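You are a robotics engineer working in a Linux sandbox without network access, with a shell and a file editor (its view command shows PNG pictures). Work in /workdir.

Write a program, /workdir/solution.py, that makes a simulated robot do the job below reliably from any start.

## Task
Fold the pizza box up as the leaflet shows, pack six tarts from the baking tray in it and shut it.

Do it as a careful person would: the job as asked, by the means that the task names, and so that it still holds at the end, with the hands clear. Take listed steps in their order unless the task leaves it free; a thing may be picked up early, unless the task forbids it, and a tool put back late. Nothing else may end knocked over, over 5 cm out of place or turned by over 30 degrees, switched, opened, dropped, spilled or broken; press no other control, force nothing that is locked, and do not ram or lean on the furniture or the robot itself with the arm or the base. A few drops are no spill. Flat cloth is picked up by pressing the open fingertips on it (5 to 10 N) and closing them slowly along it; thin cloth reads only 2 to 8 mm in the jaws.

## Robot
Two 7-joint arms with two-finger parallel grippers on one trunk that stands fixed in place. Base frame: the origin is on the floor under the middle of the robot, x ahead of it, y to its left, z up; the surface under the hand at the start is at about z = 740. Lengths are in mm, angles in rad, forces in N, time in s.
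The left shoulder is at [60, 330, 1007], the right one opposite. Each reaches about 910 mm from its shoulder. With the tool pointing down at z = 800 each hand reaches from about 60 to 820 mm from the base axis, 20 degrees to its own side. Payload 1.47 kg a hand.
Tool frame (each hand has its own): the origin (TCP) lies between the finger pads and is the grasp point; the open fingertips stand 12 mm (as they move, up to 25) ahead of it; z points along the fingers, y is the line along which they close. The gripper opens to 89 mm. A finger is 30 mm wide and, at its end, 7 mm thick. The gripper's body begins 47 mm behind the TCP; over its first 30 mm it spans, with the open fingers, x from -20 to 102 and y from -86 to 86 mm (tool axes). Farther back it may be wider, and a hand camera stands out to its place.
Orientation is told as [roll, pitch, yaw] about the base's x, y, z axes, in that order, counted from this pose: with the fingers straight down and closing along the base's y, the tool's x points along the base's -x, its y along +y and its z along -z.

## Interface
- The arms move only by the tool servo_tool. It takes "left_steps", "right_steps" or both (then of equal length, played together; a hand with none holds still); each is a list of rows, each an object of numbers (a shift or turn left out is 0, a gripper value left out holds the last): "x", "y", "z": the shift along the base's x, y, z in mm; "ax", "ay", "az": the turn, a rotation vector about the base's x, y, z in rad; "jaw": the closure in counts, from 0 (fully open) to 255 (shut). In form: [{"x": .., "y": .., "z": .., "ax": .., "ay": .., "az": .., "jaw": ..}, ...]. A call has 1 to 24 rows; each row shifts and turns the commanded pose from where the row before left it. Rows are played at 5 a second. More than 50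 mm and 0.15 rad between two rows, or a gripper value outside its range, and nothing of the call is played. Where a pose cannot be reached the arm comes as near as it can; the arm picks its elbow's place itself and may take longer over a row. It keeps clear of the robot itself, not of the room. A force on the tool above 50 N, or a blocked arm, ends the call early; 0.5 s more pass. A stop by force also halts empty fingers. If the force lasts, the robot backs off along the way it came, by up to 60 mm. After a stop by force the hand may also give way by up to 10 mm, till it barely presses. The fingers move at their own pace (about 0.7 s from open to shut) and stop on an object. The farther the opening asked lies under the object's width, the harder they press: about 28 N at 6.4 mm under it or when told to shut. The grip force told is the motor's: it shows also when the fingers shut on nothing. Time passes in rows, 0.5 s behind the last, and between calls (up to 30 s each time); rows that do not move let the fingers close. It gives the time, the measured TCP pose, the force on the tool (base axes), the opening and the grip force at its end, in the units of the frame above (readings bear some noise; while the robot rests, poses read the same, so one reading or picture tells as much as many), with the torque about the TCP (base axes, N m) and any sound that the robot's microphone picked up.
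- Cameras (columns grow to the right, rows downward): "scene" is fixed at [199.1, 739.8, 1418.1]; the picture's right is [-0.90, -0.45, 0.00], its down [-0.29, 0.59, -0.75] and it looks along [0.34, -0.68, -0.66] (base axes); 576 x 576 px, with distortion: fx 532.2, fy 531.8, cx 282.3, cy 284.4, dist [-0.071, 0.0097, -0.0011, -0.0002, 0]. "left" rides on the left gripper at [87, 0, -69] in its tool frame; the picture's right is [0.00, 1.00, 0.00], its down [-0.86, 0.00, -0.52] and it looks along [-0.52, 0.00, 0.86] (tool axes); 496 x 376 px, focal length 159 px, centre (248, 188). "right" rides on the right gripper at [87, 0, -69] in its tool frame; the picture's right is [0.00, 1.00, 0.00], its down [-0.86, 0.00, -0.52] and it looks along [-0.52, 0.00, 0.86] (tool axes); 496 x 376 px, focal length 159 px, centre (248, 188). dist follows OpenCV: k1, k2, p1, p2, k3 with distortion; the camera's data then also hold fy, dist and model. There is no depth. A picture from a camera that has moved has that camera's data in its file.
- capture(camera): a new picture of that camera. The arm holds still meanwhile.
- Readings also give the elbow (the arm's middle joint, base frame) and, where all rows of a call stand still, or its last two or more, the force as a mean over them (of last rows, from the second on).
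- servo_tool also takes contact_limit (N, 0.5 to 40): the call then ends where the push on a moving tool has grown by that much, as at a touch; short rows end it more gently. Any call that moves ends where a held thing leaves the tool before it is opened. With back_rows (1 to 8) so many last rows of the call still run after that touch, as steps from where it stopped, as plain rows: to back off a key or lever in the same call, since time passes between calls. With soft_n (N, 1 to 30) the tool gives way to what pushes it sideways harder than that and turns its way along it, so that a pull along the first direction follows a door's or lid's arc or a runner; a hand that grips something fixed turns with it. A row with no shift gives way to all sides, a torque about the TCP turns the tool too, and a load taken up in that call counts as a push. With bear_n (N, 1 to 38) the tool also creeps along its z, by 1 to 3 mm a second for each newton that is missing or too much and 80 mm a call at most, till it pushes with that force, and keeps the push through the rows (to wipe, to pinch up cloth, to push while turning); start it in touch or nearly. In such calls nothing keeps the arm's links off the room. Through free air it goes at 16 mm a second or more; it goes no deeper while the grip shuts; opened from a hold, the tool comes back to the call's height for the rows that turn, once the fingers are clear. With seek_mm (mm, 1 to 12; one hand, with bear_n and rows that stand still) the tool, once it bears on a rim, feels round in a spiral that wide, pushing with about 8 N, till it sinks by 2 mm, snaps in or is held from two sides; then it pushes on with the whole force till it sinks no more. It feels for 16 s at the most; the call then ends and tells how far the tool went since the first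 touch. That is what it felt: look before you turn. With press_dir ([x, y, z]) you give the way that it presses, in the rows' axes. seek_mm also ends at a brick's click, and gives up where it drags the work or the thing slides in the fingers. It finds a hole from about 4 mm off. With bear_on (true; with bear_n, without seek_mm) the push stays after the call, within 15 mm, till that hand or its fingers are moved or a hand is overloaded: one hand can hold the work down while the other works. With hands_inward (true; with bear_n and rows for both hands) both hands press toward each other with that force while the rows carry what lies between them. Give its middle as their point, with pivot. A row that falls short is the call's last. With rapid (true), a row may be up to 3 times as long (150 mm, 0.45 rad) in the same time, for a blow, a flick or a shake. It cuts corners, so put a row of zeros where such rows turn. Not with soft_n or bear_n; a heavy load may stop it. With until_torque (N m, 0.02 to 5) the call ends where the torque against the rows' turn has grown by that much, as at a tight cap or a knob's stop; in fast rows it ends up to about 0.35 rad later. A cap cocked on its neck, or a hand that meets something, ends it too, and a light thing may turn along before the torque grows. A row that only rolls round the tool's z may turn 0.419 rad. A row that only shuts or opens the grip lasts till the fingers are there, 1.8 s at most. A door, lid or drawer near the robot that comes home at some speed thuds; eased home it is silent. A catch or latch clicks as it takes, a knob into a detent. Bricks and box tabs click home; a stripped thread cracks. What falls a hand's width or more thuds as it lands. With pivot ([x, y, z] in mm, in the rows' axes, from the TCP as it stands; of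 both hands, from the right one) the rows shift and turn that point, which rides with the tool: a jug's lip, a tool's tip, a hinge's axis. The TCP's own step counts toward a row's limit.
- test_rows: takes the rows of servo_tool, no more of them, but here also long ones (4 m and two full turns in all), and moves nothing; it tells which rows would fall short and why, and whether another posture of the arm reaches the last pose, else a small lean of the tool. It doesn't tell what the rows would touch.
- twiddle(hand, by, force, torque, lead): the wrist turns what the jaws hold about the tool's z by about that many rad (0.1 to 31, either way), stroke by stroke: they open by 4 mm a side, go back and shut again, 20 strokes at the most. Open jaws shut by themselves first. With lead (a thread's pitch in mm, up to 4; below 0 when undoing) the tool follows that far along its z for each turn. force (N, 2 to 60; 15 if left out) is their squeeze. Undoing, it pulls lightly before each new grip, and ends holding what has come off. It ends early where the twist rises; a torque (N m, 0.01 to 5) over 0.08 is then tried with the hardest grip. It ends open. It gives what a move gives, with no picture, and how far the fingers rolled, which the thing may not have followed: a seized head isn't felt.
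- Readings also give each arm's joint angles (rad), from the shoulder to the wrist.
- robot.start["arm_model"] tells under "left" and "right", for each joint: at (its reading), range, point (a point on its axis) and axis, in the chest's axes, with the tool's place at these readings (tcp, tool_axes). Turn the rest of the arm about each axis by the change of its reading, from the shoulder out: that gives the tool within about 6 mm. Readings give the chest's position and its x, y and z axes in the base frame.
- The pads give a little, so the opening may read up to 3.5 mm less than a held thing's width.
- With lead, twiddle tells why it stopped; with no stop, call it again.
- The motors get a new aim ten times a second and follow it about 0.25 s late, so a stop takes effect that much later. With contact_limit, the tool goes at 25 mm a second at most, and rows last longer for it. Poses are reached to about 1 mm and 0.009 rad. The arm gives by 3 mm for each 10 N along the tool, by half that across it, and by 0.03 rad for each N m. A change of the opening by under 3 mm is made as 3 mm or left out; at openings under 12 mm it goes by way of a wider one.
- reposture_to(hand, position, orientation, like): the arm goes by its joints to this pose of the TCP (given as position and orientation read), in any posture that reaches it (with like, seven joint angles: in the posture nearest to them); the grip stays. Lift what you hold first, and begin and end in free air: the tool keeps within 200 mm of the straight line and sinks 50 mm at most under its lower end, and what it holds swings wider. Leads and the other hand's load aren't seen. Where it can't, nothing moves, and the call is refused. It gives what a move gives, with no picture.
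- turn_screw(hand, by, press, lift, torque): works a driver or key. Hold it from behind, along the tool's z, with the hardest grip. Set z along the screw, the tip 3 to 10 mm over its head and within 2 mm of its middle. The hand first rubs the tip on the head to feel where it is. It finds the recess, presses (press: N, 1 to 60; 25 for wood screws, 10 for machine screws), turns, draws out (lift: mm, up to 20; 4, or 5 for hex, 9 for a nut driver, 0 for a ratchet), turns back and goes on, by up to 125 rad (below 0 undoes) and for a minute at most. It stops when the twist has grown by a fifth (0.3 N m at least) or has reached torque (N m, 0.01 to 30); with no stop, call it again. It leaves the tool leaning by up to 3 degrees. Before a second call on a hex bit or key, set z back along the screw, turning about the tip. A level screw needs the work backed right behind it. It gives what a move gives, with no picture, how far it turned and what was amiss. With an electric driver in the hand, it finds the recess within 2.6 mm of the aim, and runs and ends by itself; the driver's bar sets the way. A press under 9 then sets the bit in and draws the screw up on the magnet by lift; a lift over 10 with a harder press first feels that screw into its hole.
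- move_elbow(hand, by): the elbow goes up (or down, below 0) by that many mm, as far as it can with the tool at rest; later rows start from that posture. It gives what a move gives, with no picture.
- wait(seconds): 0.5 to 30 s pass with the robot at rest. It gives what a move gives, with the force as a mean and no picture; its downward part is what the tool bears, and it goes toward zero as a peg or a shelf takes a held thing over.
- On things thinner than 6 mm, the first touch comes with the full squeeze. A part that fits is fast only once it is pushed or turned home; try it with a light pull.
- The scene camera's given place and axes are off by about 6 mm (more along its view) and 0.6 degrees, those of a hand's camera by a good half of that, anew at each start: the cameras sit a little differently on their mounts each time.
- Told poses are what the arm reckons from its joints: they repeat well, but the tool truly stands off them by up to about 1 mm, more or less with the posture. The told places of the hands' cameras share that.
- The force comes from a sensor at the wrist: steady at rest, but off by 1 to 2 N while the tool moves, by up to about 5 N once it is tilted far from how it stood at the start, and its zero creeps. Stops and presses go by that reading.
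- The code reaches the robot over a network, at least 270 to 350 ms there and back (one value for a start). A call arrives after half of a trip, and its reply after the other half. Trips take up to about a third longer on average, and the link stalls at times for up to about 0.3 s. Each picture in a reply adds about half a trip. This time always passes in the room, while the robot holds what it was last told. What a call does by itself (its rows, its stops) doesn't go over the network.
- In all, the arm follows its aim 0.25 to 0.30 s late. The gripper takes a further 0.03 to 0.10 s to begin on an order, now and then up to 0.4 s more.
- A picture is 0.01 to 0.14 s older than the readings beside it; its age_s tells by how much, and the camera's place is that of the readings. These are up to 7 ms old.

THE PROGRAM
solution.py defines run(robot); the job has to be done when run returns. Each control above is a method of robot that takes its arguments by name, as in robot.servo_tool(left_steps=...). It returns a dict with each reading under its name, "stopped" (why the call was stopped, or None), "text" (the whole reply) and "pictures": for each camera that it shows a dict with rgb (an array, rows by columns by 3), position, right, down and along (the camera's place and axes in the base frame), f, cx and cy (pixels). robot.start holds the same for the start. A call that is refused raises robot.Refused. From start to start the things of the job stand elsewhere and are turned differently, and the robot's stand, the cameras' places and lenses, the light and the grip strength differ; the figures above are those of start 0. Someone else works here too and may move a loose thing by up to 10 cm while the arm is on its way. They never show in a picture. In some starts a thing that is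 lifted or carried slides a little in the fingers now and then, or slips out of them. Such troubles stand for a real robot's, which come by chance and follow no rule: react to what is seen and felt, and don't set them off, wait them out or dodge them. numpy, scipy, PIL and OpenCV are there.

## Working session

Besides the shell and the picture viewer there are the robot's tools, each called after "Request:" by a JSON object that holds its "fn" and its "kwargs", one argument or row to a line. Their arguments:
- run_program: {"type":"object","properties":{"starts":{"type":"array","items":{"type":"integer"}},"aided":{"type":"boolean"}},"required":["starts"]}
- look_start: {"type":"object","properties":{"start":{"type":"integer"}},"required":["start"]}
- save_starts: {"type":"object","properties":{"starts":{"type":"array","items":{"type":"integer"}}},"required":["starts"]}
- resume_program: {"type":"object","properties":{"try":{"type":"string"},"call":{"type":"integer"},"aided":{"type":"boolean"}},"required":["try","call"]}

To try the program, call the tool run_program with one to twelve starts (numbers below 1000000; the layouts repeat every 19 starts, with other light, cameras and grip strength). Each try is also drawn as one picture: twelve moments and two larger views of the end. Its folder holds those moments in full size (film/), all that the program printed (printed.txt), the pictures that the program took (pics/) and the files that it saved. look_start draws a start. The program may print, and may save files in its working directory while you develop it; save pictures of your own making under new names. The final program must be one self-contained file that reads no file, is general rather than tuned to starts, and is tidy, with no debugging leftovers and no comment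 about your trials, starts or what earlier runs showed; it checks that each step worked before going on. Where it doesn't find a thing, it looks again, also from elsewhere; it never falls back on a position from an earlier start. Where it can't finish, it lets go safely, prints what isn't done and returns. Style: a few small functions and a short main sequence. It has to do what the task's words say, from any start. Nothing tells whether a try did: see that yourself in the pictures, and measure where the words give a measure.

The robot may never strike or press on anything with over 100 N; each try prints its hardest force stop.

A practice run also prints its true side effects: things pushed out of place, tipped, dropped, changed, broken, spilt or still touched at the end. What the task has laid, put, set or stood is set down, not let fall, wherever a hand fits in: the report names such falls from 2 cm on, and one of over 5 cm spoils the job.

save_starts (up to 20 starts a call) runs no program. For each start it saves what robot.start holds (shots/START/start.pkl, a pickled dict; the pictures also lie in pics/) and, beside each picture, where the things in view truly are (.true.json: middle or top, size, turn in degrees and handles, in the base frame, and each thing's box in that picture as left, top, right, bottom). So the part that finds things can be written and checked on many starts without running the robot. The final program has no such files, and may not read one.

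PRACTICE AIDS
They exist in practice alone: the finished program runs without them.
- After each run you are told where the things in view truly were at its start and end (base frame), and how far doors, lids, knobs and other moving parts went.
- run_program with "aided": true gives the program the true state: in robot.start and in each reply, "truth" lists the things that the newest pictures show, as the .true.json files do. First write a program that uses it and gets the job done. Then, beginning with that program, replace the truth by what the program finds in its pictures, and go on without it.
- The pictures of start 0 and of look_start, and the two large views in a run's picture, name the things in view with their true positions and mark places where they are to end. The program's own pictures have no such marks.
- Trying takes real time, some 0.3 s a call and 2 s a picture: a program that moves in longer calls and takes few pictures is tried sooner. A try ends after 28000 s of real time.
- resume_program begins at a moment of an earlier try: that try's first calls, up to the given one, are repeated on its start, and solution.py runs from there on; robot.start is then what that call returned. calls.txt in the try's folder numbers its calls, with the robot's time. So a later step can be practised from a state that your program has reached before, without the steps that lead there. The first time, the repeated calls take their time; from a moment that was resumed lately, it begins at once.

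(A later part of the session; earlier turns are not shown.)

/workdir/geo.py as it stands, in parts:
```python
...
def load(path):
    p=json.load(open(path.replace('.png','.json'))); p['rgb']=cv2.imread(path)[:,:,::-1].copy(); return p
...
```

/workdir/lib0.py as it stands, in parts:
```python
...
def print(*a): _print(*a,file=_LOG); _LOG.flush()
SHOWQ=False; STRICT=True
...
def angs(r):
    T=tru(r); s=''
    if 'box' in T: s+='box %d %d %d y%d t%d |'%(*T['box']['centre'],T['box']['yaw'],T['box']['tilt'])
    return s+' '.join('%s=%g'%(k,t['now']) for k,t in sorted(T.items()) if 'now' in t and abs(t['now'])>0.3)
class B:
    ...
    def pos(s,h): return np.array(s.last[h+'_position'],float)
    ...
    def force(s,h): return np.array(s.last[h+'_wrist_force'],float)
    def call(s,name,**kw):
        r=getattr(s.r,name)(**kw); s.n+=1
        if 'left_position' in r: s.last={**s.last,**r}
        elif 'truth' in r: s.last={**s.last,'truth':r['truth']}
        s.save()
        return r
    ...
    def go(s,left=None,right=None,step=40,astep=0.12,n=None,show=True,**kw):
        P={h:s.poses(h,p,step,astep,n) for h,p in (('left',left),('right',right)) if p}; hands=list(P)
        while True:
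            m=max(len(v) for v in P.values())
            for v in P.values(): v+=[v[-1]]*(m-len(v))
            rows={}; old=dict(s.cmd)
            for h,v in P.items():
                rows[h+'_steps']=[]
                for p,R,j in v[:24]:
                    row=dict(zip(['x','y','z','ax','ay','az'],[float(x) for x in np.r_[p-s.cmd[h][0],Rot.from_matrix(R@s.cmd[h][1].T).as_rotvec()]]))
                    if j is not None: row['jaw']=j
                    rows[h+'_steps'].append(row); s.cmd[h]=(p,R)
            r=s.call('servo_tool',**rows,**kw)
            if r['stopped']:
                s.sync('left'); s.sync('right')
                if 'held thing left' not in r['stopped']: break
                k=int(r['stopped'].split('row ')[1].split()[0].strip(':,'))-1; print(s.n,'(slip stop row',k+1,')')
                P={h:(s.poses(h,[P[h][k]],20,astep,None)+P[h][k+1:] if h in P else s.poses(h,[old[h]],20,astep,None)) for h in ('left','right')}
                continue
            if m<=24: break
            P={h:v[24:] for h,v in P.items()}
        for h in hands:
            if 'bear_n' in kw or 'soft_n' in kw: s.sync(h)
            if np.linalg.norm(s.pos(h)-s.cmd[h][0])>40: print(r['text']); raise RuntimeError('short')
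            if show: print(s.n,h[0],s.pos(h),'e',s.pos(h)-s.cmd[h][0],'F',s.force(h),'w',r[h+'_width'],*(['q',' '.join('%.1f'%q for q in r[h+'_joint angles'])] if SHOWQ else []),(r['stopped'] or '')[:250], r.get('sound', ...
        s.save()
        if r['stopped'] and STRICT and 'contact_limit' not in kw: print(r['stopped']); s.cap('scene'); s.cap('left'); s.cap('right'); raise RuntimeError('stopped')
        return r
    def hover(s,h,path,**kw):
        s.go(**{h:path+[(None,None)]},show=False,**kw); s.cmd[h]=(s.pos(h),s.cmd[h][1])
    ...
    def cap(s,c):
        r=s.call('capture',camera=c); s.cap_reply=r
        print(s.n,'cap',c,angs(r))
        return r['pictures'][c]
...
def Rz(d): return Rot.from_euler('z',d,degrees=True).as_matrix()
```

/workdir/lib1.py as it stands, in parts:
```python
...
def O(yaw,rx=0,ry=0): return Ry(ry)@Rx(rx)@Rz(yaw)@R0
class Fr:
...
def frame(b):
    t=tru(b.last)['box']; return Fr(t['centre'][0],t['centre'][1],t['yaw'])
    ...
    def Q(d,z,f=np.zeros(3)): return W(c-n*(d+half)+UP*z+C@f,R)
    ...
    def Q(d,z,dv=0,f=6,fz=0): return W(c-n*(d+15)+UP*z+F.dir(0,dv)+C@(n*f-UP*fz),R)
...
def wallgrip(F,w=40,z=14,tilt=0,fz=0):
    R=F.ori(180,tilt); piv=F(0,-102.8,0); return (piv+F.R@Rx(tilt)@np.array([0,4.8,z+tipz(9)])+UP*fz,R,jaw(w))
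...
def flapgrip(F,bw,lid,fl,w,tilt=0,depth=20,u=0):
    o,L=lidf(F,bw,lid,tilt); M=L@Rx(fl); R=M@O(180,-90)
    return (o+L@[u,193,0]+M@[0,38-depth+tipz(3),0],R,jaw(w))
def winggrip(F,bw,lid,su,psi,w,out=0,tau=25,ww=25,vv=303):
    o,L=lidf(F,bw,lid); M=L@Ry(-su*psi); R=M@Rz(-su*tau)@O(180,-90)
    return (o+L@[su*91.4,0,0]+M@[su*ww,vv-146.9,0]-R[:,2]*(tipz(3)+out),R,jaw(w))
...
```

View /workdir/tmp/a.png

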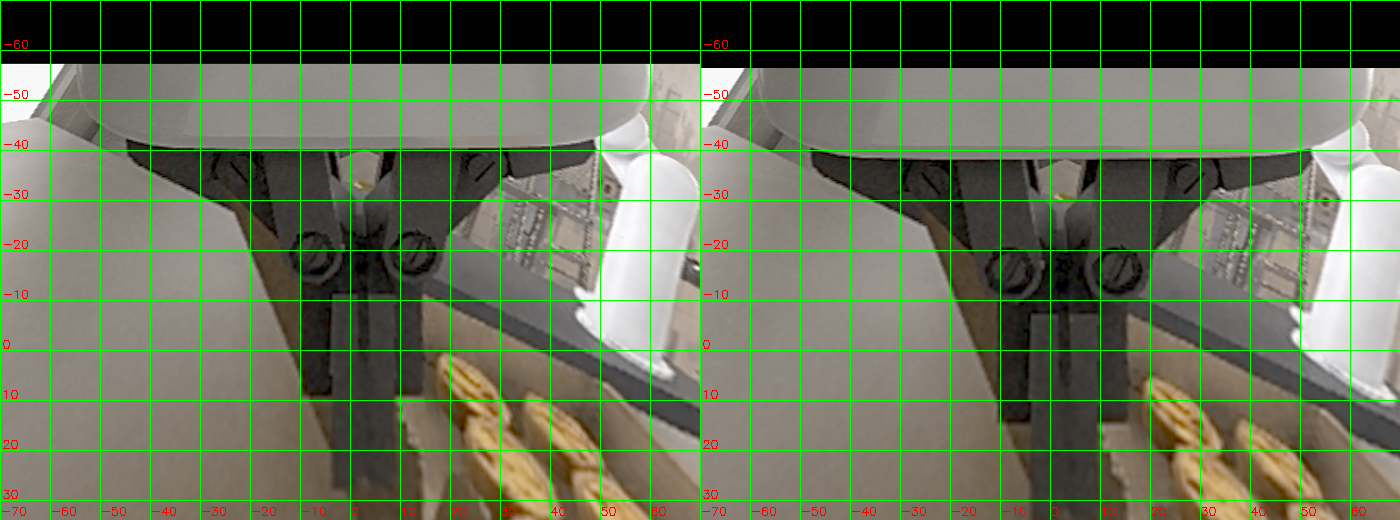

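```bash
cd /workdir && python3 - <<'E'
import pickle,numpy as np
np.set_printoptions(precision=2,suppress=True)
s=pickle.load(open('shots/0/start.pkl','rb'))
for h in ('left','right'):
    m=s['arm_model'][h]
    for k,v in m.items(): print(h,k,np.array(v).tolist())
print(s.keys())
for i in range(19):
    s=pickle.load(open('shots/%d/start.pkl'%i,'rb')); print(i,s['chest position'],np.array(s['chest axes'])[0],s['left_position'],s['right_position'],np.array(s['left_orientation']),np.array(s['right_orientation']))
E
```

```text
left at [0.71454, -0.14905, -0.21014, 1.9628, -0.03246, 1.3254, -2.62585]
left range [[-3.05433, 3.05433], [-2.02458, 2.05949], [-3.05433, 3.05433], [-0.05236, 3.15905], [-3.05433, 3.05433], [-1.65806, 3.10669], [-3.05433, 3.05433]]
left point [[60.0, 330.0, 0.0], [60.0, 330.0, 0.0], [27.1, 358.5, 289.8], [72.7, 333.5, 297.4], [379.5, 162.9, 289.0], [379.5, 162.9, 289.0], [445.6, 125.6, 192.0]]
left axis [[0.0, 0.0, -1.0], [0.6553, 0.7554, 0.0], [0.1121, -0.0973, -0.9889], [0.485, 0.874, -0.031], [-0.8444, 0.4772, 0.2437], [0.4921, 0.8705, 0.0006], [0.0004, -0.0009, 1.0]]
left slides [False, False, False, False, False, False, False]
left tcp [445.6, 125.8, 42.2]
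left tool_axes [[-1.0, -0.0011, 0.0004], [-0.0011, 1.0, 0.0009], [-0.0004, 0.0009, -1.0]]
right at [1.20986, -0.64577, -0.90059, 2.27643, -0.50702, 1.33413, -2.59251]
right range [[-3.05433, 3.05433], [-2.02458, 2.05949], [-3.05433, 3.05433], [-0.05236, 3.15905], [-3.05433, 3.05433], [-1.65806, 3.10669], [-3.05433, 3.05433]]
right point [[60.0, -330.0, 0.0], [60.0, -330.0, 0.0], [-2.3, -495.0, 234.0], [45.4, -485.1, 253.6], [362.6, -335.1, 239.6], [362.6, -335.1, 239.6], [427.5, -295.3, 142.7]]
right axis [[0.0, 0.0, 1.0], [-0.9356, 0.3531, 0.0], [-0.2125, -0.5631, 0.7986], [-0.3601, 0.8049, 0.4717], [0.8293, 0.5077, -0.2334], [-0.5222, 0.8528, -0.0005], [0.0012, 0.0002, -1.0]]
right slides [False, False, False, False, False, False, False]
right tcp [427.7, -295.3, -7.1]
right tool_axes [[-1.0, -0.0003, -0.0012], [-0.0003, 1.0, 0.0002], [0.0012, 0.0002, -1.0]]
dict_keys(['stopped', 'text', 't', 'left_position', 'left_orientation', 'left_wrist_force', 'left_wrist_torque', 'left_width', 'left_gripper_force', 'left_joint angles', 'left_elbow', 'right_position', 'right_orientation', 'right_wrist_force', 'right_wrist_torque', 'right_width', 'right_gripper_force', 'right_joint angles', 'right_elbow', 'chest position', 'chest axes', 'pictures', 'arm_model'])
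0 [-0.1, 0.1, 1007.0] [1. 0. 0.] [445.5, 125.7, 1049.2] [427.8, -295.0, 999.9] [0. 0. 0.] [ 0. -0.  0.]
1 [-0.2, 0.0, 1007.0] [1. 0. 0.] [434.6, 159.4, 1034.5] [425.1, -184.7, 1023.1] [0. 0. 0.] [ 0. -0.  0.]
2 [0.1, -0.0, 1007.0] [1. 0. 0.] [427.2, 178.9, 1018.9] [426.7, -179.9, 1047.1] [0. 0. 0.] [ 0. -0.  0.]
3 [0.1, -0.1, 1007.0] [1. 0. 0.] [442.3, 136.5, 1010.3] [414.1, -206.5, 1071.5] [0. 0. 0.] [ 0. -0.  0.]
4 [0.1, 0.2, 1007.1] [1. 0. 0.] [437.9, 149.4, 1067.2] [385.1, -257.1, 1082.6] [-0.  0.  0.] [ 0. -0.  0.]
5 [0.1, -0.0, 1007.0] [1. 0. 0.] [460.4, 271.3, 1014.3] [422.1, -188.5, 1059.8] [0. 0. 0.] [ 0.  0. -0.]
6 [0.0, -0.2, 1007.0] [1. 0. 0.] [403.2, 227.2, 1045.2] [446.4, -123.4, 1003.2] [ 0. -0.  0.] [0. 0. 0.]
7 [0.0, -0.1, 1006.9] [1. 0. 0.] [416.1, 202.6, 1036.0] [474.2, -215.5, 987.1] [0. 0. 0.] [0. 0. 0.]
8 [-0.0, 0.1, 1006.9] [1. 0. 0.] [453.5, 91.3, 1024.4] [437.4, -228.7, 1062.6] [0. 0. 0.] [0. 0. 0.]
9 [0.2, -0.3, 1007.0] [1. 0. 0.] [436.1, 155.8, 1059.7] [388.9, -251.1, 1054.4] [0. 0. 0.] [-0.  0.  0.]
10 [-0.0, 0.1, 1006.9] [1. 0. 0.] [427.1, 178.3, 1019.1] [540.4, -217.2, 984.4] [0. 0. 0.] [0. 0. 0.]
11 [-0.0, 0.0, 1007.0] [1. 0. 0.] [468.0, 357.4, 972.9] [447.3, -119.1, 999.0] [0. 0. 0.] [0. 0. 0.]
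12 [0.0, 0.1, 1006.8] [1. 0. 0.] [440.4, 142.5, 1050.1] [416.0, -202.5, 1040.5] [0. 0. 0.] [0. 0. 0.]
13 [0.1, -0.2, 1007.1] [1. 0. 0.] [461.4, 278.1, 1040.8] [436.2, -155.5, 1046.4] [0. 0. 0.] [ 0. -0.  0.]
14 [-0.1, -0.1, 1007.0] [1. 0. 0.] [441.9, 136.9, 980.4] [417.5, -200.5, 1053.5] [0. 0. 0.] [-0.  0. -0.]
15 [0.1, -0.0, 1007.0] [1. 0. 0.] [457.5, 176.3, 975.4] [412.4, -209.1, 1037.5] [0. 0. 0.] [ 0. -0.  0.]
16 [0.1, -0.1, 1007.0] [1. 0. 0.] [380.8, 92.8, 1070.6] [585.6, -304.7, 988.8] [ 0. -0.  0.] [0. 0. 0.]
17 [-0.1, -0.0, 1007.1] [1. 0. 0.] [431.4, 167.2, 1020.0] [410.9, -212.1, 1020.8] [0. 0. 0.] [-0.  0.  0.]
18 [-0.0, 0.1, 1007.0] [1. 0. 0.] [424.7, 184.4, 1080.1] [473.6, -200.7, 989.1] [0. 0. 0.] [0. 0. 0.]
```

```bash
cd /workdir && cat >> lib1.py <<'E'
def trows(b,**paths):
    kw={}
    for h,path in paths.items():
        p,R=b.cmd[h]; rows=[]
        for q,Q,*_ in path:
            rows.append(dict(zip(['x','y','z','ax','ay','az'],[float(x) for x in np.r_[q-p,Rot.from_matrix(Q@R.T).as_rotvec()]]))); p,R=q,Q
        kw[h+'_steps']=rows
    r=b.r.test_rows(**kw); return r
def ffront(x,y,yaw):
    d=Rz(yaw)@[0,98,0]; return Fr(x+d[0],y+d[1],yaw)
E
cat > exp/e25.py <<'E'
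def run(robot):
    b=B(robot,(41,136)); bw,lid=35,4; first=True
    for su,cfgs in ((1,((450,0),(400,0),(450,15),(480,25),(500,35))),(-1,((450,0),(520,0),(470,-15),(440,-25),(400,-30)))):
      for x,yaw in cfgs:
        F=ffront(x,0,yaw)
        for tau in (40,55,70):
            path=[winggrip(F,bw,lid,su,0,80,50,tau,28,280)]+[winggrip(F,bw,lid,su,p,80,0,tau,28,280) for p in (0,30,60,90,120,145)]
            r=trows(b,left=path)
            if first: print(r); first=False
            print(su,x,yaw,tau,r['text'][:400].replace('\n',' | '))
E
cat lib0.py lib1.py exp/e25.py > solution.py
```

```text
(no output)
```

Request:
{"fn": "resume_program", "kwargs": {
  "try": "041_start0",
  "call": 136,
  "aided": true
}}

```text
start 0: the program ran to its end; ended at 316 s after 30 calls; force stops 0; side effects: pizza box front is still touched; pizza box inner is still touched; picture: runs/046_start0/film.png
truly, at the start (base frame, mm): pizza box middle [590.0, 131.0, 741.0], turned 0.0 degrees; tart middle [659.0, -205.0, 754.0], turned 14.0 degrees; pizza box inside top [590.0, 132.0, 743.0], turned 0.0 degrees; tart middle [661.0, -122.0, 754.0], turned -43.0 degrees; tart middle [493.0, -118.0, 754.0], turned 89.0 degrees; tart middle [577.0, -120.0, 754.0], turned -157.0 degrees; tart middle [491.0, -201.0, 754.0], turned 146.0 degrees; tart middle [575.0, -203.0, 754.0], turned -100.0 degrees; pizza box left side middle [471.0, 130.0, 741.0], turned to 0.0 degrees (shut 90.0, open 0.0); baking tray middle [576.0, -162.0, 744.0], turned 89.0 degrees; pizza box left front ear middle [472.0, 3.0, 741.0], turned to -0.0 degrees (shut 90.0, open 0.0); pizza box left back ear middle [471.0, 254.0, 741.0], turned to 0.0 degrees (shut 90.0, open 0.0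); rinse arm middle [655.0, -360.0, 762.0], turned 0.0 degrees; wash nozzle middle [545.0, -515.0, 764.0], turned -90.0 degrees; wash arm middle [655.0, -435.0, 764.0], turned 0.0 degrees; pizza box front wall middle [591.0, 6.0, 741.0], turned to -0.0 degrees (shut 90.0, open 0.0)
truly, at the end (base frame, mm): pizza box middle [451.0, 65.0, 742.0], turned 0.0 degrees; tart middle [659.0, -205.0, 754.0], turned 14.0 degrees; pizza box inside top [451.0, 67.0, 743.0], turned 0.0 degrees; tart middle [661.0, -122.0, 754.0], turned -43.0 degrees; tart middle [493.0, -118.0, 754.0], turned 89.0 degrees; tart middle [577.0, -120.0, 754.0], turned -157.0 degrees; tart middle [491.0, -201.0, 754.0], turned 146.0 degrees; tart middle [575.0, -203.0, 754.0], turned -100.0 degrees; pizza box wall top middle [451.0, -33.0, 787.0], turned to 91.0 degrees (shut 90.0, open 0.0); pizza box inner wall middle [451.0, -30.0, 765.0], turned to 89.6 degrees (shut 90.0, open 0.0); pizza box front wall middle [451.0, -37.0, 765.0], turned to 89.5 degrees (shut 90.0, open 0.0); pizza box right front ear middle [519.0, -34.0, 765.0], turned to 89.6 degrees (shut 90.0, open 0.0); pizza box lid flap middle [451.0, 370.0, 897.0], turned to -0.7 degrees (shut 90.0, open 0.0); pizza box right side middle [548.0, 65.0, 765.0], turned to 89.3 degrees (shut 90.0, open 0.0); pizza box left side middle [354.0, 65.0, 765.0], turned to 89.3 degrees (shut 90.0, open 0.0); baking tray middle [576.0, -162.0, 744.0], turned 89.0 degrees
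truly, parts that move: pizza box left side turns from 90 (shut) to 0 (open) degrees: 0 at the start, 0 to 89.3 on the way, 89.3 at the end; pizza box left front ear turns from 90 (shut) to 0 (open) degrees: -0 at the start, -0 to -0 on the way, -0 at the end; pizza box left back ear turns from 90 (shut) to 0 (open) degrees: 0 at the start, 0 to 0 on the way, 0 at the end; pizza box front wall turns from 90 (shut) to 0 (open) degrees: -0 at the start, -0 to 89.5 on the way, 89.5 at the end; pizza box wall top turns from 90 (shut) to 0 (open) degrees: 91 at the start, 91 to 91 on the way, 91 at the end; pizza box inner wall turns from 90 (shut) to 0 (open) degrees: 89.6 at the start, 89.6 to 89.6 on the way, 89.6 at the end; pizza box right front ear turns from 90 (shut) to 0 (open) degrees: 89.6 at the start, 89.6 to 89.6 on the way, 89.6 at the end; pizza box lid flap turns from 90 (shut) to 0 (open) degrees: -0.7 at the start, -0.7 to -0.7 on the way, -0.7 at the end
```

```bash
cd /workdir && cut -c1-420 runs/046*/log.txt
```

```text
{'stopped': None, 'text': 'left hand would fall short: row 1, 2 (row 1: the arm is stretched; short by 36.0 mm and 0.122 rad; another posture of the arm reaches the last pose)', 'left hand would fall short': 'row 1, 2 (row 1: the arm is stretched; short by 36.0 mm and 0.122 rad; another posture of the arm reaches the last pose)', 'truth': [{'name': 'pizza box', 'centre': [451.0, 65.0, 742.0], 'size': [193.0, 203.0, 3
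1 450 0 40 left hand would fall short: row 1, 2 (row 1: the arm is stretched; short by 36.0 mm and 0.122 rad; another posture of the arm reaches the last pose)
1 450 0 55 left hand would fall short: row 1, 2, 3 (row 1: the arm is stretched; short by 70.0 mm and 0.314 rad; another posture of the arm reaches the last pose)
1 450 0 70 left hand would fall short: row 1, 2, 3, 4 (row 1: the arm is stretched; short by 95.0 mm and 0.506 rad; another posture of the arm reaches the last pose)
1 400 0 40 every row is in reach
1 400 0 55 left hand would fall short: row 1, 2 (row 1: the arm is stretched; short by 38.0 mm and 0.209 rad; another posture of the arm reaches the last pose)
1 400 0 70 left hand would fall short: row 1, 2, 3, 7 (row 1: the arm is stretched; short by 63.0 mm and 0.401 rad; another posture of the arm reaches the last pose)
1 450 15 40 every row is in reach
1 450 15 55 every row is in reach
1 450 15 70 left hand would fall short: row 1 (row 1: the arm is stretched; short by 27.0 mm and 0.175 rad; another posture of the arm reaches the last pose)
1 480 25 40 every row is in reach
1 480 25 55 every row is in reach
1 480 25 70 every row is in reach
1 500 35 40 left hand would fall short: row 7 (row 7: joint 4 at its end (1 is at the shoulder); short by 6.0 mm and 0.105 rad; another posture of the arm reaches the last pose)
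1 500 35 55 every row is in reach
1 500 35 70 every row is in reach
-1 450 0 40 left hand would fall short: row 3, 4, 5, 6, 7 (row 3: the arm would meet the robot's body; short by 17.0 mm and 0.401 rad; another posture of the arm reaches the last pose)
-1 450 0 55 left hand would fall short: row 1, 2, 3, 4, 5, 6, 7 (row 1: joint 2, 4 at its end (1 is at the shoulder); short by 30.0 mm and 0.14 rad; another posture of the arm reaches the last pose)
-1 450 0 70 left hand would fall short: row 1, 2, 3, 4, 5, 6, 7 (row 1: joint 4 at its end (1 is at the shoulder); short by 78.0 mm and 0.419 rad; another posture of the arm reaches the last pose)
-1 520 0 40 every row is in reach
-1 520 0 55 left hand would fall short: row 1, 2, 3, 4, 5, 6, 7 (row 1: the arm would meet the robot's body; short by 6.0 mm and 0.035 rad; another posture of the arm reaches the last pose)
-1 520 0 70 left hand would fall short: row 1, 2, 3, 4, 5, 6, 7 (row 1: the arm would meet the robot's body; short by 44.0 mm and 0.297 rad; another posture of the arm reaches the last pose)
-1 470 -15 40 every row is in reach
-1 470 -15 55 every row is in reach
-1 470 -15 70 every row is in reach
-1 440 -25 40 every row is in reach
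-1 440 -25 55 every row is in reach
-1 440 -25 70 every row is in reach
-1 400 -30 40 every row is in reach
-1 400 -30 55 every row is in reach
-1 400 -30 70 every row is in reach
```

```bash
cd /workdir && cat >> lib1.py <<'E'
def wing(b,F,su,top=146,tau=70,ww=27,vv=275,bw=35,lid=4,dwell=8):
    G=lambda psi,w,out=0: winggrip(F,bw,lid,su,psi,w,out,tau,ww,vv)
    p,R,j=G(0,70,35)
    b.go(left=[(p+[0,30,110],R,j)],right=[wallgrip(F,0)],step=30,astep=0.08)
    b.hover('left',[G(0,70,35),G(0,70)],step=25)
    b.go(left=[G(0,0)],n=5)
    for seq in ((15,30,45,60),(75,90,105,120),(130,),(138,),(top,)):
        b.go(left=[G(p,0) for p in seq],n=2); print(b.last['left_wrist_torque'],b.force('right'))
    r=b.call('wait',seconds=dwell); print(angs(r)); b.cap('left')
    b.go(left=[G(p,0) for p in (135,120,105,95,86)],n=2)
    b.go(left=[G(86,30)],n=3)
    b.go(left=[G(86,30,110)],step=25); b.cap('left')
E
cat > exp/e26.py <<'E'
def run(robot):
    global SHOWQ; SHOWQ=True
    b=B(robot,(41,136)); F=frame(b); bw,lid=35,4
    b.go(left=[([450,400,1080],None)],right=[wallgrip(ffront(450,0,0),0)])
    wing(b,ffront(480,0,25),1)
    b.go(left=[([450,350,1100],O(180,-40))])
    wing(b,ffront(450,0,-22),-1)
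    F=ffront(470,-25,0)
    b.go(left=[flapgrip(F,bw,lid,30,80,depth=-90)],right=[wallgrip(F,0)],step=30,astep=0.08); 
    b.go(left=[flapgrip(F,bw,lid,0,80,depth=-40)]); b.cap('left')
    b.hover('left',[flapgrip(F,bw,lid,0,80,depth=18)],step=25)
    b.go(left=[flapgrip(F,bw,lid,0,0,depth=18)],n=5)
    b.go(left=[flapgrip(F,bw,lid,fl,0,depth=18) for fl in (15,30,45,60,75,90,105,115)],n=2)
    b.go(left=[flapgrip(F,bw,lid,p,0,depth=18) for p in (105,90,75,60)],n=2)
    b.go(left=[flapgrip(F,bw,lid,60,35,depth=18)],n=3)
    b.go(left=[flapgrip(F,bw,lid,60,35,depth=-60)],step=25); b.cap('left'); b.cap('scene')
E
cat lib0.py lib1.py exp/e26.py > solution.py
```

```text
(no output)
```

Request:
{"fn": "resume_program", "kwargs": {
  "try": "041_start0",
  "call": 136,
  "aided": true
}}

```text
start 0: the program ran to its end; ended at 403 s after 41 calls; force stops 0; side effects: pizza box front is still touched; pizza box inner is still touched; picture: runs/047_start0/film.png
truly, at the start (base frame, mm): pizza box middle [590.0, 131.0, 741.0], turned 0.0 degrees; tart middle [659.0, -205.0, 754.0], turned 14.0 degrees; pizza box inside top [590.0, 132.0, 743.0], turned 0.0 degrees; tart middle [661.0, -122.0, 754.0], turned -43.0 degrees; tart middle [493.0, -118.0, 754.0], turned 89.0 degrees; tart middle [577.0, -120.0, 754.0], turned -157.0 degrees; tart middle [491.0, -201.0, 754.0], turned 146.0 degrees; tart middle [575.0, -203.0, 754.0], turned -100.0 degrees; pizza box left side middle [471.0, 130.0, 741.0], turned to 0.0 degrees (shut 90.0, open 0.0); baking tray middle [576.0, -162.0, 744.0], turned 89.0 degrees; pizza box left front ear middle [472.0, 3.0, 741.0], turned to -0.0 degrees (shut 90.0, open 0.0); pizza box left back ear middle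 [471.0, 254.0, 741.0], turned to 0.0 degrees (shut 90.0, open 0.0); rinse arm middle [655.0, -360.0, 762.0], turned 0.0 degrees; wash nozzle middle [545.0, -515.0, 764.0], turned -90.0 degrees; wash arm middle [655.0, -435.0, 764.0], turned 0.0 degrees; pizza box front wall middle [591.0, 6.0, 741.0], turned to -0.0 degrees (shut 90.0, open 0.0)
truly, at the end (base frame, mm): pizza box middle [471.0, 73.0, 742.0], turned 0.0 degrees; pizza box inside top [471.0, 75.0, 743.0], turned 0.0 degrees; tart middle [493.0, -118.0, 754.0], turned 89.0 degrees; tart middle [577.0, -120.0, 754.0], turned -157.0 degrees; tart middle [491.0, -201.0, 754.0], turned 146.0 degrees; tart middle [575.0, -203.0, 754.0], turned -100.0 degrees; pizza box wall top middle [471.0, -26.0, 787.0], turned to 90.7 degrees (shut 90.0, open 0.0); pizza box inner wall middle [471.0, -22.0, 765.0], turned to 90.0 degrees (shut 90.0, open 0.0); pizza box front wall middle [471.0, -29.0, 765.0], turned to 89.5 degrees (shut 90.0, open 0.0); pizza box right front ear middle [539.0, -25.0, 765.0], turned to 89.6 degrees (shut 90.0, open 0.0); pizza box lid flap middle [471.0, 387.0, 879.0], turned to 32.9 degrees (shut 90.0, open 0.0); pizza box right side middle [568.0, 73.0, 764.0], turned to 89.3 degrees (shut 90.0, open 0.0); pizza box left side middle [374.0, 73.0, 764.0], turned to 89.3 degrees (shut 90.0, open 0.0); baking tray middle [576.0, -162.0, 744.0], turned 89.0 degrees; pizza box lid middle [471.0, 296.0, 814.0], turned to -0.7 degrees (shut 90.0, open 0.0); pizza box right lid wing middle [564.0, 290.0, 831.0], turned to 86.0 degrees (shut 90.0, open 0.0)
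truly, parts that move: pizza box left side turns from 90 (shut) to 0 (open) degrees: 0 at the start, 0 to 89.3 on the way, 89.3 at the end; pizza box left front ear turns from 90 (shut) to 0 (open) degrees: -0 at the start, -0 to -0 on the way, -0 at the end; pizza box left back ear turns from 90 (shut) to 0 (open) degrees: 0 at the start, 0 to 0 on the way, 0 at the end; pizza box front wall turns from 90 (shut) to 0 (open) degrees: -0 at the start, -0 to 90.5 on the way, 89.5 at the end; pizza box wall top turns from 90 (shut) to 0 (open) degrees: 91 at the start, 90.7 to 91 on the way, 90.7 at the end; pizza box inner wall turns from 90 (shut) to 0 (open) degrees: 89.6 at the start, 89.6 to 90 on the way, 90 at the end; pizza box right front ear turns from 90 (shut) to 0 (open) degrees: 89.6 at the start, 89.6 to 90 on the way, 89.6 at the end; pizza box lid flap turns from 90 (shut) to 0 (open) degrees: -0.7 at the start, -1.1 to 32.9 on the way, 32.9 at the end
```

```bash
cd /workdir && ./lg 'LF|RF|WT|IW|LS|RS|FW|LB|RB'; ./mont - 4 0.9
```

```text
/workdir/runs/047_start0
137 l [ 450.7  399.8 1079.5] e [ 0.7 -0.2 -0.5] F [-0.4 -0.2  0. ] w 59.2 q -0.2 -0.1 -0.3 1.9 0.6 1.7 -0.6   box 450 98 742 y0 t0 |FL=-0.7
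137 r [450.6   0.3 778.9] e [0.6 0.3 0.2] F [ 0.  -0.2  0.6] w 9.5 q 1.5 0.6 -0.9 2.0 0.7 0.8 0.2   box 450 98 742 y0 t0 |FL=-0.7
138 l [489.6 421.7 970.1] e [ 0.5 -1.  -0.5] F [-0.5  0.   0. ] w 70.4 q -0.4 1.1 -0.1 0.7 0.6 2.6 -0.4   box 439 88 742 y25 t0 | RW=0.6
138 r [480.6  -0.6 779.3] e [ 0.6 -0.6  0.6] F [-0.3 -0.2  0.1] w 9.5 q 1.4 0.6 -0.8 1.9 0.6 0.8 -0.2   box 439 88 742 y25 t0 | RW=0.6
140 l [463.7 370.2 853. ] e [ 0.5 -0.2 -0.1] F [-0.4 -2.1  0. ] w 3.2 q -0.2 1.0 -0.2 1.2 0.5 2.3 -0.7   box 439 89 743 y25 t0 | LID=3.9
141 l [452.3 335.2 886.6] e [ 0.2  0.  -0. ] F [ 0.8  0.2 -1.1] w 3.2 q 0.1 0.3 -0.1 1.9 0.0 1.5 -0.9   box 439 88 743 y25 t0 | LID=3.5 RW=57.7
[0.05, -0.06, 0.33] [-1.3 -0.2  0. ]
142 l [407.7 314.2 886.6] e [ 0.8  0.1 -0. ] F [ 1.  -0.7 -0.7] w 3.2 q 0.2 -0.4 0.1 2.8 -0.8 0.7 -0.5   box 439 88 742 y25 t0 |FL=-0.7 LID=4.6 RW=118.2
[-0.07, -0.02, 0.18] [-0.7  0.2 -0.2]
143 l [398.9 314.1 882.8] e [-0.2  0.2  0. ] F [ 1.2 -1.3 -0.7] w 3.2 q 0.2 -0.5 0.1 2.9 -1.0 0.6 -0.4   box 438 89 742 y25 t0 |FL=-0.7 LID=4.5 RW=128.4
[-0.17, -0.07, 0.17] [-1.4  1.2 -0.1]
144 l [393.7 314.9 878.9] e [ 0.4  0.3 -0.1] F [ 1.5 -1.4 -0.8] w 3.2 q 0.1 -0.5 0.1 3.0 -1.3 0.5 -0.2   box 438 89 742 y25 t0 |FL=-0.7 LID=4.9 RW=136.5
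[-0.18, -0.05, 0.18] [-1.3  1.   0. ]
145 l [388.1 316.  874.9] e [0.2 0.1 0.1] F [ 1.  -1.5 -0.6] w 3.2 q 0.1 -0.6 0.2 3.0 -1.6 0.5 0.1   box 438 89 742 y25 t0 |FL=-0.7 LID=4.8 RW=144.7
[-0.16, -0.05, 0.15] [-0.9  1.3 -0.1]
box 438 89 742 y25 t0 |FL=-0.7 LID=4.8 RW=145
147 cap left box 438 89 742 y25 t0 |FL=-0.7 LID=4.8 RW=145
148 l [435.  322.2 891.9] e [ 0.6 -0.2  0.2] F [ 0.4 -1.5 -0.7] w 2.9 q 0.2 -0.0 -0.1 2.3 -0.3 1.1 -0.8   box 439 89 743 y25 t0 |FL=-0.7 LID=4.6 RW=86.1
149 l [434.2 322.8 891.8] e [-0.2  0.4  0.1] F [-0.1 -0.1 -0.1] w 30.1 q 0.2 -0.0 -0.1 2.3 -0.3 1.1 -0.8   box 439 88 742 y25 t0 |FL=-0.7 LID=4.2 RW=86.1
150 l [455.4 293.3 995.2] e [-0.6  0.2 -0.4] F [-0.3  0.  -0.2] w 30.1 q 0.3 -0.1 -0.0 2.0 -0.2 1.4 -0.8   box 439 88 742 y25 t0 |FL=-0.6 RW=86.1
151 cap left box 439 88 742 y25 t0 |FL=-0.6 RW=86.1
152 l [ 450.1  349.7 1099.8] e [ 0.1 -0.3 -0.2] F [-0.2 -0.2 -0.2] w 30.1 q -0.0 -0.2 -0.4 1.9 0.6 1.7 -0.4   box 439 88 742 y25 t0 |
153 l [419.9 421.7 970. ] e [-0.5  0.  -0.6] F [ 0.1 -0.4  0.1] w 70.0 q -0.1 -0.4 -0.8 2.8 1.3 1.1 -1.5   box 487 91 742 y-22 t0 |FL=-0.6 LW=1
153 r [451.3  -0.6 778.9] e [ 1.3 -0.6  0.2] F [ 0.2 -0.4 -0.1] w 9.5 q 1.6 0.7 -0.9 2.0 0.7 0.8 0.6   box 487 91 742 y-22 t0 |FL=-0.6 LW=1
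155 l [447.5 370.5 852.7] e [ 0.1 -0.2 -0.4] F [ 0.  -2.1  0.1] w 3.2 q 0.1 0.2 -0.8 2.7 1.8 1.4 -1.9   box 488 91 742 y-22 t0 | LID=4.3
156 l [460.4 337.  886.4] e [ 0.   0.8 -0.2] F [-1.  -0.2 -0.7] w 3.6 q 0.6 -0.1 -0.4 2.4 2.5 -0.3 -1.5   box 488 90 742 y-22 t0 | LID=3.2 LW=57.2
[-0.02, -0.01, -0.26] [ 1.1  0.1 -0.1]
157 l [506.7 318.2 885.9] e [ 0.1  0.7 -0.7] F [-1.4 -1.4 -0.7] w 3.2 q 0.2 0.9 -0.1 1.1 2.9 -1.6 -1.4   box 488 91 742 y-22 t0 |FL=-0.6 LID=4.5 LW=118.4
[-0.2, 0.06, -0.21] [ 1.2  1.1 -0.2]
158 l [508.2 319.3 883.8] e [-6.2  1.6  1. ] F [-1.2 -2.3 -0.8] w 3.2 q 0.3 1.1 -0.3 0.9 3.1 -1.7 -1.6   box 487 91 742 y-22 t0 |FL=-0.6 LID=5.3 LW=121.7
[-0.25, -0.01, -0.14] [ 0.8  1.9 -0.3]
159 l [507.5 319.7 883.4] e [-12.7   1.    4.4] F [-1.  -2.3 -0.6] w 3.2 q 0.3 1.0 -0.3 0.9 3.1 -1.7 -1.6   box 487 92 742 y-22 t0 |FL=-0.6 LID=5.5 LW=121.9
[-0.34, 0.06, -0.13] [0.8 2.5 0.1]
160 l [506.8 320.  882.6] e [-18.6  -0.3   7.8] F [-0.5 -2.6 -0.7] w 3.2 q 0.3 1.1 -0.3 0.9 3.1 -1.7 -1.6   box 487 92 742 y-22 t0 |FL=-0.6 LID=5.6 LW=122.3
[-0.32, -0.01, -0.08] [0.1 2.6 0.1]
box 487 92 742 y-21 t0 |FL=-0.6 LID=5.6 LW=122.4
162 cap left box 487 92 742 y-21 t0 |FL=-0.6 LID=5.6 LW=122.4
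163 l [460.1 325.4 899.9] e [-18.6   1.1   8.2] F [ 0.4  1.9 -1.4] w 3.2 q 0.4 -0.1 -0.1 2.4 2.6 -0.4 -1.5   box 487 91 744 y-22 t1 | LID=-5.9 LW=65.4
164 l [459.8 324.4 899.2] e [-18.9   0.1   7.5] F [ 0.3 -0.3 -0.1] w 30.1 q 0.4 -0.1 -0.1 2.3 2.7 -0.4 -1.6   box 488 91 742 y-22 t0 | LID=-1.4 LW=65.4
165 l [ 439.6  293.9 1003.4] e [-19.1  -0.1   7.8] F [ 0.3 -0.1  0. ] w 30.1 q 0.4 -0.2 -0.1 2.2 2.8 -0.8 -1.7   box 488 91 742 y-22 t0 | LW=65.4
166 cap left box 488 91 742 y-22 t0 | LW=65.4
167 l [ 451.9  415.6 1039.9] e [-18.1  -0.7   9. ] F [ 0.1 -0.2  0.4] w 80.8 q 1.9 -1.2 -1.3 1.4 2.6 -1.7 -2.9   box 471 73 742 y0 t0 |FL=-0.6
167 r [471.5 -25.3 778.7] e [ 1.5 -0.3  0. ] F [0.3 0.2 0. ] w 9.5 q 1.4 0.6 -0.9 2.0 0.7 0.8 0.2   box 471 73 742 y0 t0 |FL=-0.6
168 l [451.  440.  962.6] e [-19.   -1.3   9.5] F [-0.1 -0.7  0.4] w 80.8 q 1.9 -1.7 -1.3 1.3 2.7 -1.6 -3.1   box 471 73 742 y0 t0 |FL=-0.6
169 cap left box 471 73 742 y0 t0 |FL=-0.6
171 l [468.4 396.9 917.2] e [-1.6  0.7  0.6] F [-2.5  5.3  4.6] w 19.6 q 1.9 -1.7 -1.4 1.4 2.6 -1.5 -3.1   box 475 69 742 y-1 t0 |FL=-0.9
172 l [469.7 319.5 907.4] e [-0.3 -2.4 -0.7] F [ 0.2  0.  -0.4] w 0.0 q 2.9 -0.8 -2.2 1.8 2.0 -1.7 -2.1   box 471 73 742 y0 t0 |FL=32.9 LID=-0.6 LW=65.4 RW=86
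173 l [469.6 351.5 930.8] e [-0.4 -3.3 -1.7] F [ 0.1 -0.2  0.2] w 0.0 q 2.1 -0.8 -1.7 1.7 2.5 -1.3 -2.8   box 471 73 742 y0 t0 |FL=32.9 LID=-0.7
174 l [469.5 351.5 930.7] e [-0.5 -3.3 -1.8] F [ 0.2 -0.2  0. ] w 34.7 q 2.1 -0.8 -1.7 1.7 2.5 -1.3 -2.8   box 471 73 742 y0 t0 |FL=32.9 LID=-0.7
175 l [ 469.4  340.1 1008.3] e [-0.6 -2.5 -1.2] F [0.3 0.  0.2] w 34.7 q 2.1 -0.8 -1.6 1.6 2.6 -1.5 -2.8   box 471 73 742 y0 t0 |FL=32.9
176 cap left box 471 73 742 y0 t0 |FL=32.9
177 cap scene box 471 73 742 y0 t0 |FL=32.9 LID=-0.7 RW=86
```

View /workdir/tmp/a.png

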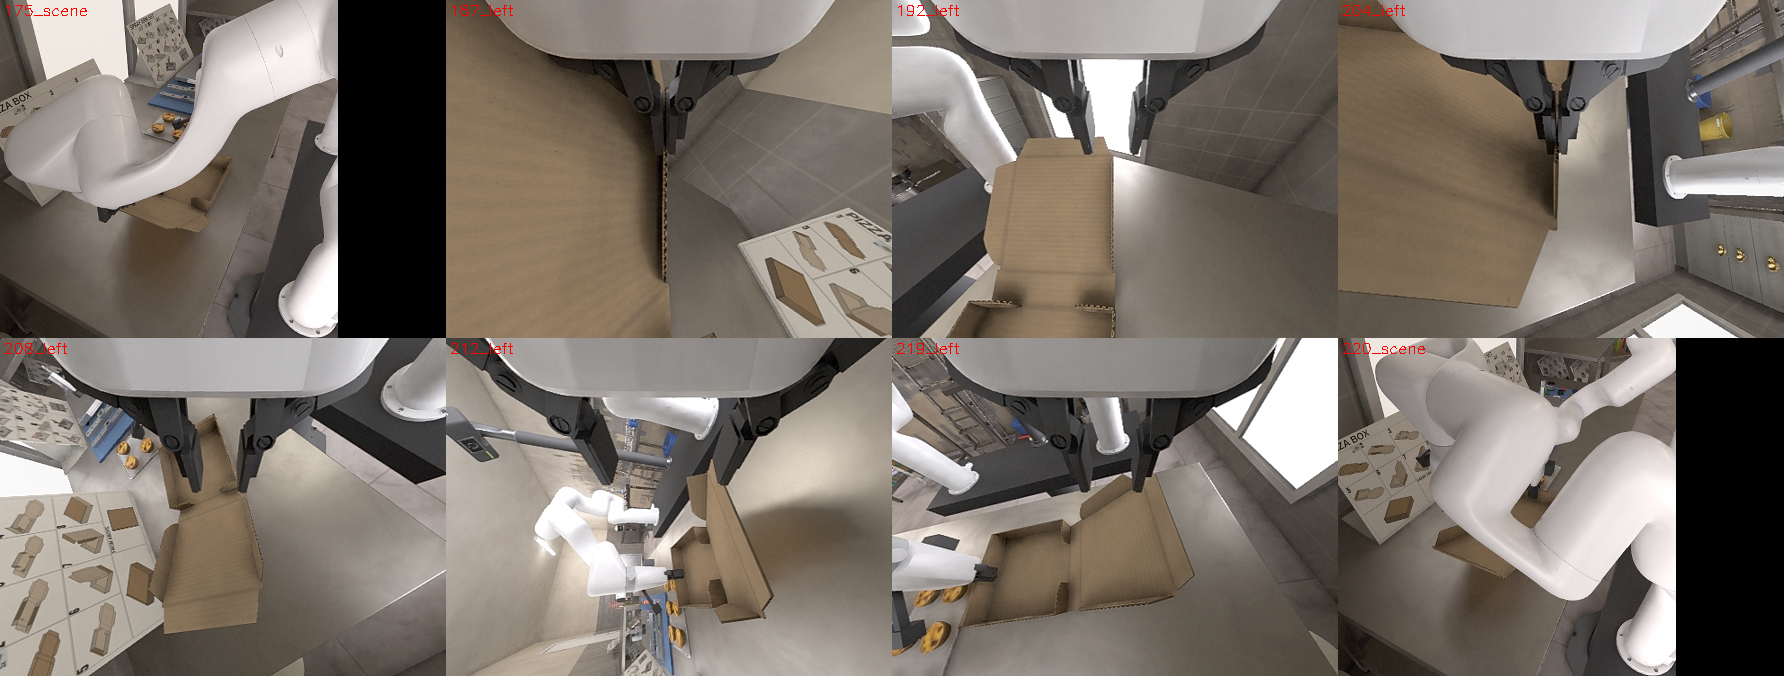

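```bash
cd /workdir && sed -n '/^19[5-9]\|^20[0-2]/p' runs/047*/calls.txt | cut -c1-300; python3 - <<'E'
import re
s=open('/workdir/lib0.py').read()
s=s.replace("            if r['stopped']:\n                s.sync","            ex=[k for k in r if 'short' in k or 'reach' in k or 'note' in k]\n            if ex: print('  !!',{k:r[k] for k in ex})\n            if r['stopped']:\n                s.sync")
s=s.replace("if np.linalg.norm(s.pos(h)-s.cmd[h][0])>40: print(r['text']); raise RuntimeError('short')","if np.linalg.norm(s.pos(h)-s.cmd[h][0])>(40 if np.linalg.norm(s.force(h))>6 else 6): print(r['text']); raise RuntimeError('short')")
open('/workdir/lib0.py','w').write(s)
s=open('/workdir/exp/e26.py').read()
s=s.replace("(41,136)","(47,152)").replace("""    b.go(left=[([450,400,1080],None)],right=[wallgrip(ffront(450,0,0),0)])
    wing(b,ffront(480,0,25),1)
    b.go(left=[([450,350,1100],O(180,-40))])
""","").replace("wing(b,ffront(450,0,-22),-1)","wing(b,ffront(480,0,-20),-1,tau=60,ww=28,vv=290)")
open('/workdir/exp/e27.py','w').write(s)
E
cat lib0.py lib1.py exp/e27.py > solution.py
```

```text
(no output)
```

Request:
{"fn": "resume_program", "kwargs": {
  "try": "047_start0",
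  "call": 152,
  "aided": true
}}

```text
start 0: the program ran to its end; ended at 402 s after 25 calls; force stops 0; side effects: pizza box front is still touched; pizza box inner is still touched; picture: runs/048_start0/film.png
truly, at the start (base frame, mm): pizza box middle [590.0, 131.0, 741.0], turned 0.0 degrees; tart middle [659.0, -205.0, 754.0], turned 14.0 degrees; pizza box inside top [590.0, 132.0, 743.0], turned 0.0 degrees; tart middle [661.0, -122.0, 754.0], turned -43.0 degrees; tart middle [493.0, -118.0, 754.0], turned 89.0 degrees; tart middle [577.0, -120.0, 754.0], turned -157.0 degrees; tart middle [491.0, -201.0, 754.0], turned 146.0 degrees; tart middle [575.0, -203.0, 754.0], turned -100.0 degrees; pizza box left side middle [471.0, 130.0, 741.0], turned to 0.0 degrees (shut 90.0, open 0.0); baking tray middle [576.0, -162.0, 744.0], turned 89.0 degrees; pizza box left front ear middle [472.0, 3.0, 741.0], turned to -0.0 degrees (shut 90.0, open 0.0); pizza box left back ear middle [471.0, 254.0, 741.0], turned to 0.0 degrees (shut 90.0, open 0.0); rinse arm middle [655.0, -360.0, 762.0], turned 0.0 degrees; wash nozzle middle [545.0, -515.0, 764.0], turned -90.0 degrees; wash arm middle [655.0, -435.0, 764.0], turned 0.0 degrees; pizza box front wall middle [591.0, 6.0, 741.0], turned to -0.0 degrees (shut 90.0, open 0.0)
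truly, at the end (base frame, mm): pizza box middle [470.0, 73.0, 742.0], turned 0.0 degrees; tart middle [659.0, -205.0, 754.0], turned 14.0 degrees; pizza box inside top [470.0, 75.0, 743.0], turned 0.0 degrees; tart middle [493.0, -118.0, 754.0], turned 89.0 degrees; tart middle [577.0, -120.0, 754.0], turned -157.0 degrees; tart middle [491.0, -201.0, 754.0], turned 146.0 degrees; tart middle [575.0, -203.0, 754.0], turned -100.0 degrees; pizza box wall top middle [470.0, -25.0, 787.0], turned to 90.7 degrees (shut 90.0, open 0.0); pizza box inner wall middle [470.0, -22.0, 765.0], turned to 89.9 degrees (shut 90.0, open 0.0); pizza box front wall middle [470.0, -29.0, 765.0], turned to 89.5 degrees (shut 90.0, open 0.0); pizza box right front ear middle [539.0, -25.0, 765.0], turned to 89.6 degrees (shut 90.0, open 0.0); pizza box lid flap middle [471.0, 361.0, 904.0], turned to 60.0 degrees (shut 90.0, open 0.0); pizza box right side middle [567.0, 73.0, 764.0], turned to 89.2 degrees (shut 90.0, open 0.0); pizza box left side middle [374.0, 73.0, 764.0], turned to 89.2 degrees (shut 90.0, open 0.0); baking tray middle [576.0, -162.0, 744.0], turned 89.0 degrees; pizza box lid middle [471.0, 288.0, 826.0], turned to 4.0 degrees (shut 90.0, open 0.0)
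truly, parts that move: pizza box left side turns from 90 (shut) to 0 (open) degrees: 0 at the start, 0 to 89.3 on the way, 89.2 at the end; pizza box left front ear turns from 90 (shut) to 0 (open) degrees: -0 at the start, -0 to -0 on the way, -0 at the end; pizza box left back ear turns from 90 (shut) to 0 (open) degrees: 0 at the start, 0 to 0 on the way, 0 at the end; pizza box front wall turns from 90 (shut) to 0 (open) degrees: -0 at the start, -0 to 89.7 on the way, 89.5 at the end; pizza box wall top turns from 90 (shut) to 0 (open) degrees: 91 at the start, 90.7 to 91 on the way, 90.7 at the end; pizza box inner wall turns from 90 (shut) to 0 (open) degrees: 89.6 at the start, 89.6 to 90 on the way, 89.9 at the end; pizza box right front ear turns from 90 (shut) to 0 (open) degrees: 89.6 at the start, 89.6 to 89.6 on the way, 89.6 at the end; pizza box lid flap turns from 90 (shut) to 0 (open) degrees: -0.7 at the start, -0.7 to 113.8 on the way, 60 at the end
```

```bash
cd /workdir && ./lg 'LF|RF|WT|IW|LS|RS|FW|LB|RB'; head -5 runs/048*/calls.txt | cut -c1-200
```

```text
/workdir/runs/048_start0
153 l [446.4 437.2 986.1] e [0.  0.1 0.2] F [-0.1 -0.1 -0.1] w 70.0 q -0.1 -0.3 -0.7 2.6 1.2 1.2 -1.3   box 514 92 742 y-20 t0 | LW=1
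153 r [481.   -1.1 779. ] e [ 1.  -1.1  0.3] F [ 0.1 -0.2  0.1] w 9.5 q 1.5 0.7 -0.9 1.9 0.8 0.9 0.5   box 514 92 742 y-20 t0 | LW=1
155 l [470.6 383.4 864.7] e [ 0.4 -0.5 -0.2] F [ 0.  -0.6  0.1] w 2.9 q -0.0 0.2 -0.6 2.6 1.6 1.3 -1.7   box 514 92 742 y-20 t0 |FL=-0.6
156 l [483.7 351.  898.4] e [-0.4  0.6  0.4] F [-0.6  1.5 -0.1] w 3.2 q -0.2 -0.3 0.2 2.7 0.5 0.3 0.5   box 514 91 742 y-20 t0 |FL=-0.6 LID=2.6 LW=57.8
[0.15, -0.12, -0.16] [ 0.5 -1.5 -0.3]
157 l [529.6 334.3 898.5] e [-0.7  0.7  0.5] F [-1.   1.6  0.6] w 3.2 q -0.3 0.4 0.5 1.7 -0.4 1.5 1.8   box 515 91 742 y-20 t0 |FL=-0.6 LID=3.5 LW=118.8
[0.02, -0.05, -0.18] [ 0.5 -1.1 -0.3]
158 l [537.5 334.9 894.3] e [-0.4  0.8  0.1] F [-1.2  3.   1.3] w 3.2 q -0.3 0.6 0.5 1.5 -0.4 1.7 1.9   box 514 91 742 y-20 t0 |FL=-0.6 LID=3 LW=129.2
[0.08, -0.02, -0.22] [ 0.7 -2.  -0.3]
159 l [542.7 335.7 891.8] e [-0.9  0.5  1.3] F [-0.6  2.9  1.6] w 3.2 q -0.2 0.8 0.4 1.3 -0.4 1.9 1.9   box 514 91 742 y-20 t0 |FL=-0.6 LID=3.1 LW=137
[0.02, -0.05, -0.12] [ 0.5 -2.1 -0.2]
160 l [548.8 337.4 887.4] e [0.1 0.4 1.1] F [-1.7  3.2  2.1] w 3.2 q -0.1 0.9 0.4 1.0 -0.3 2.1 2.0   box 515 91 742 y-20 t0 |FL=-0.6 LID=5 LW=143.8
[-0.12, -0.39, -0.49] [ 1.2 -2.8 -0.5]
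box 515 91 742 y-20 t0 |FL=-0.6 LID=5 LW=143.8
162 cap left box 515 91 742 y-20 t0 |FL=-0.6 LID=5 LW=143.8
163 l [502.2 340.2 903.7] e [-0.4  0.9  0.7] F [0.8 1.9 1.1] w 2.9 q -0.5 -0.1 0.5 2.4 -0.1 0.8 1.3   box 514 92 742 y-20 t0 |FL=-0.6 LID=2.2 LW=86.1
164 l [502.2 340.1 903.8] e [-0.4  0.8  0.8] F [0.3 0.  0. ] w 30.1 q -0.5 -0.1 0.5 2.4 -0.1 0.8 1.3   box 514 92 742 y-20 t0 |FL=-0.6 LID=2.3 LW=85.5
165 l [ 489.9  325.2 1012.2] e [-0.6 -0.4  0.7] F [-0.1  0.   0.3] w 30.1 q -0.5 -0.3 0.5 2.2 0.0 1.1 1.2   box 514 92 742 y-20 t0 |FL=-0.6 LW=85.5
166 cap left box 514 92 742 y-20 t0 |FL=-0.6 LW=85.5
167 l [ 469.5  417.  1031.4] e [-0.5  0.7  0.5] F [0.2 0.  0.3] w 80.8 q -0.4 -0.1 0.0 2.0 0.3 1.4 -0.5   box 471 73 742 y0 t0 |FL=-0.6
167 r [471.1 -25.7 779.1] e [ 1.1 -0.7  0.4] F [ 0.3 -0.3 -0.1] w 9.5 q 1.4 0.6 -0.9 2.0 0.7 0.8 0.2   box 471 73 742 y0 t0 |FL=-0.6
168 l [470.  442.  953.4] e [0.  0.7 0.3] F [-0.1  0.   0.1] w 80.8 q -0.6 0.2 -0.1 1.9 0.7 1.6 -0.9   box 471 73 742 y0 t0 |FL=-0.6
169 cap left box 471 73 742 y0 t0 |FL=-0.6
171 l [469.3 396.7 916.3] e [-0.7  0.5 -0.3] F [-0.1 -0.2  0.3] w 2.9 q -0.5 0.2 -0.1 2.1 0.7 1.5 -0.9   box 471 73 742 y0 t0 | LID=3.6
172 l [469.7 321.8 908. ] e [-0.3 -0.1 -0.1] F [-0.1 -1.  -0.7] w 3.2 q -0.0 0.3 0.6 2.1 -1.0 1.7 1.0   box 471 73 742 y0 t0 |FL=113.8 LID=5.3 LW=85.4 RW=86
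173 l [470.3 355.9 932.4] e [ 0.3  1.1 -0.1] F [0.  0.2 0.2] w 2.9 q -0.3 -0.2 0.3 2.3 -0.1 1.0 0.1   box 470 73 742 y0 t0 |FL=60.6 LID=4
174 l [470.1 354.8 932.3] e [ 0.1  0.  -0.2] F [ 0.2 -0.3 -0.1] w 34.7 q -0.3 -0.2 0.3 2.3 -0.1 1.0 0.1   box 470 73 742 y0 t0 |FL=60 LID=4
175 l [ 469.8  342.5 1009.2] e [-0.2 -0.1 -0.3] F [ 0.   0.  -0.2] w 34.7 q -0.3 -0.2 0.3 2.2 -0.1 1.2 0.0   box 470 73 742 y0 t0 |FL=60
176 cap left box 470 73 742 y0 t0 |FL=60
177 cap scene box 470 73 742 y0 t0 |FL=60 LID=4
1 3.7 s servo_tool
2 6.8 s servo_tool
3 9.2 s servo_tool
4 13.1 s servo_tool
5 15.5 s servo_tool
```

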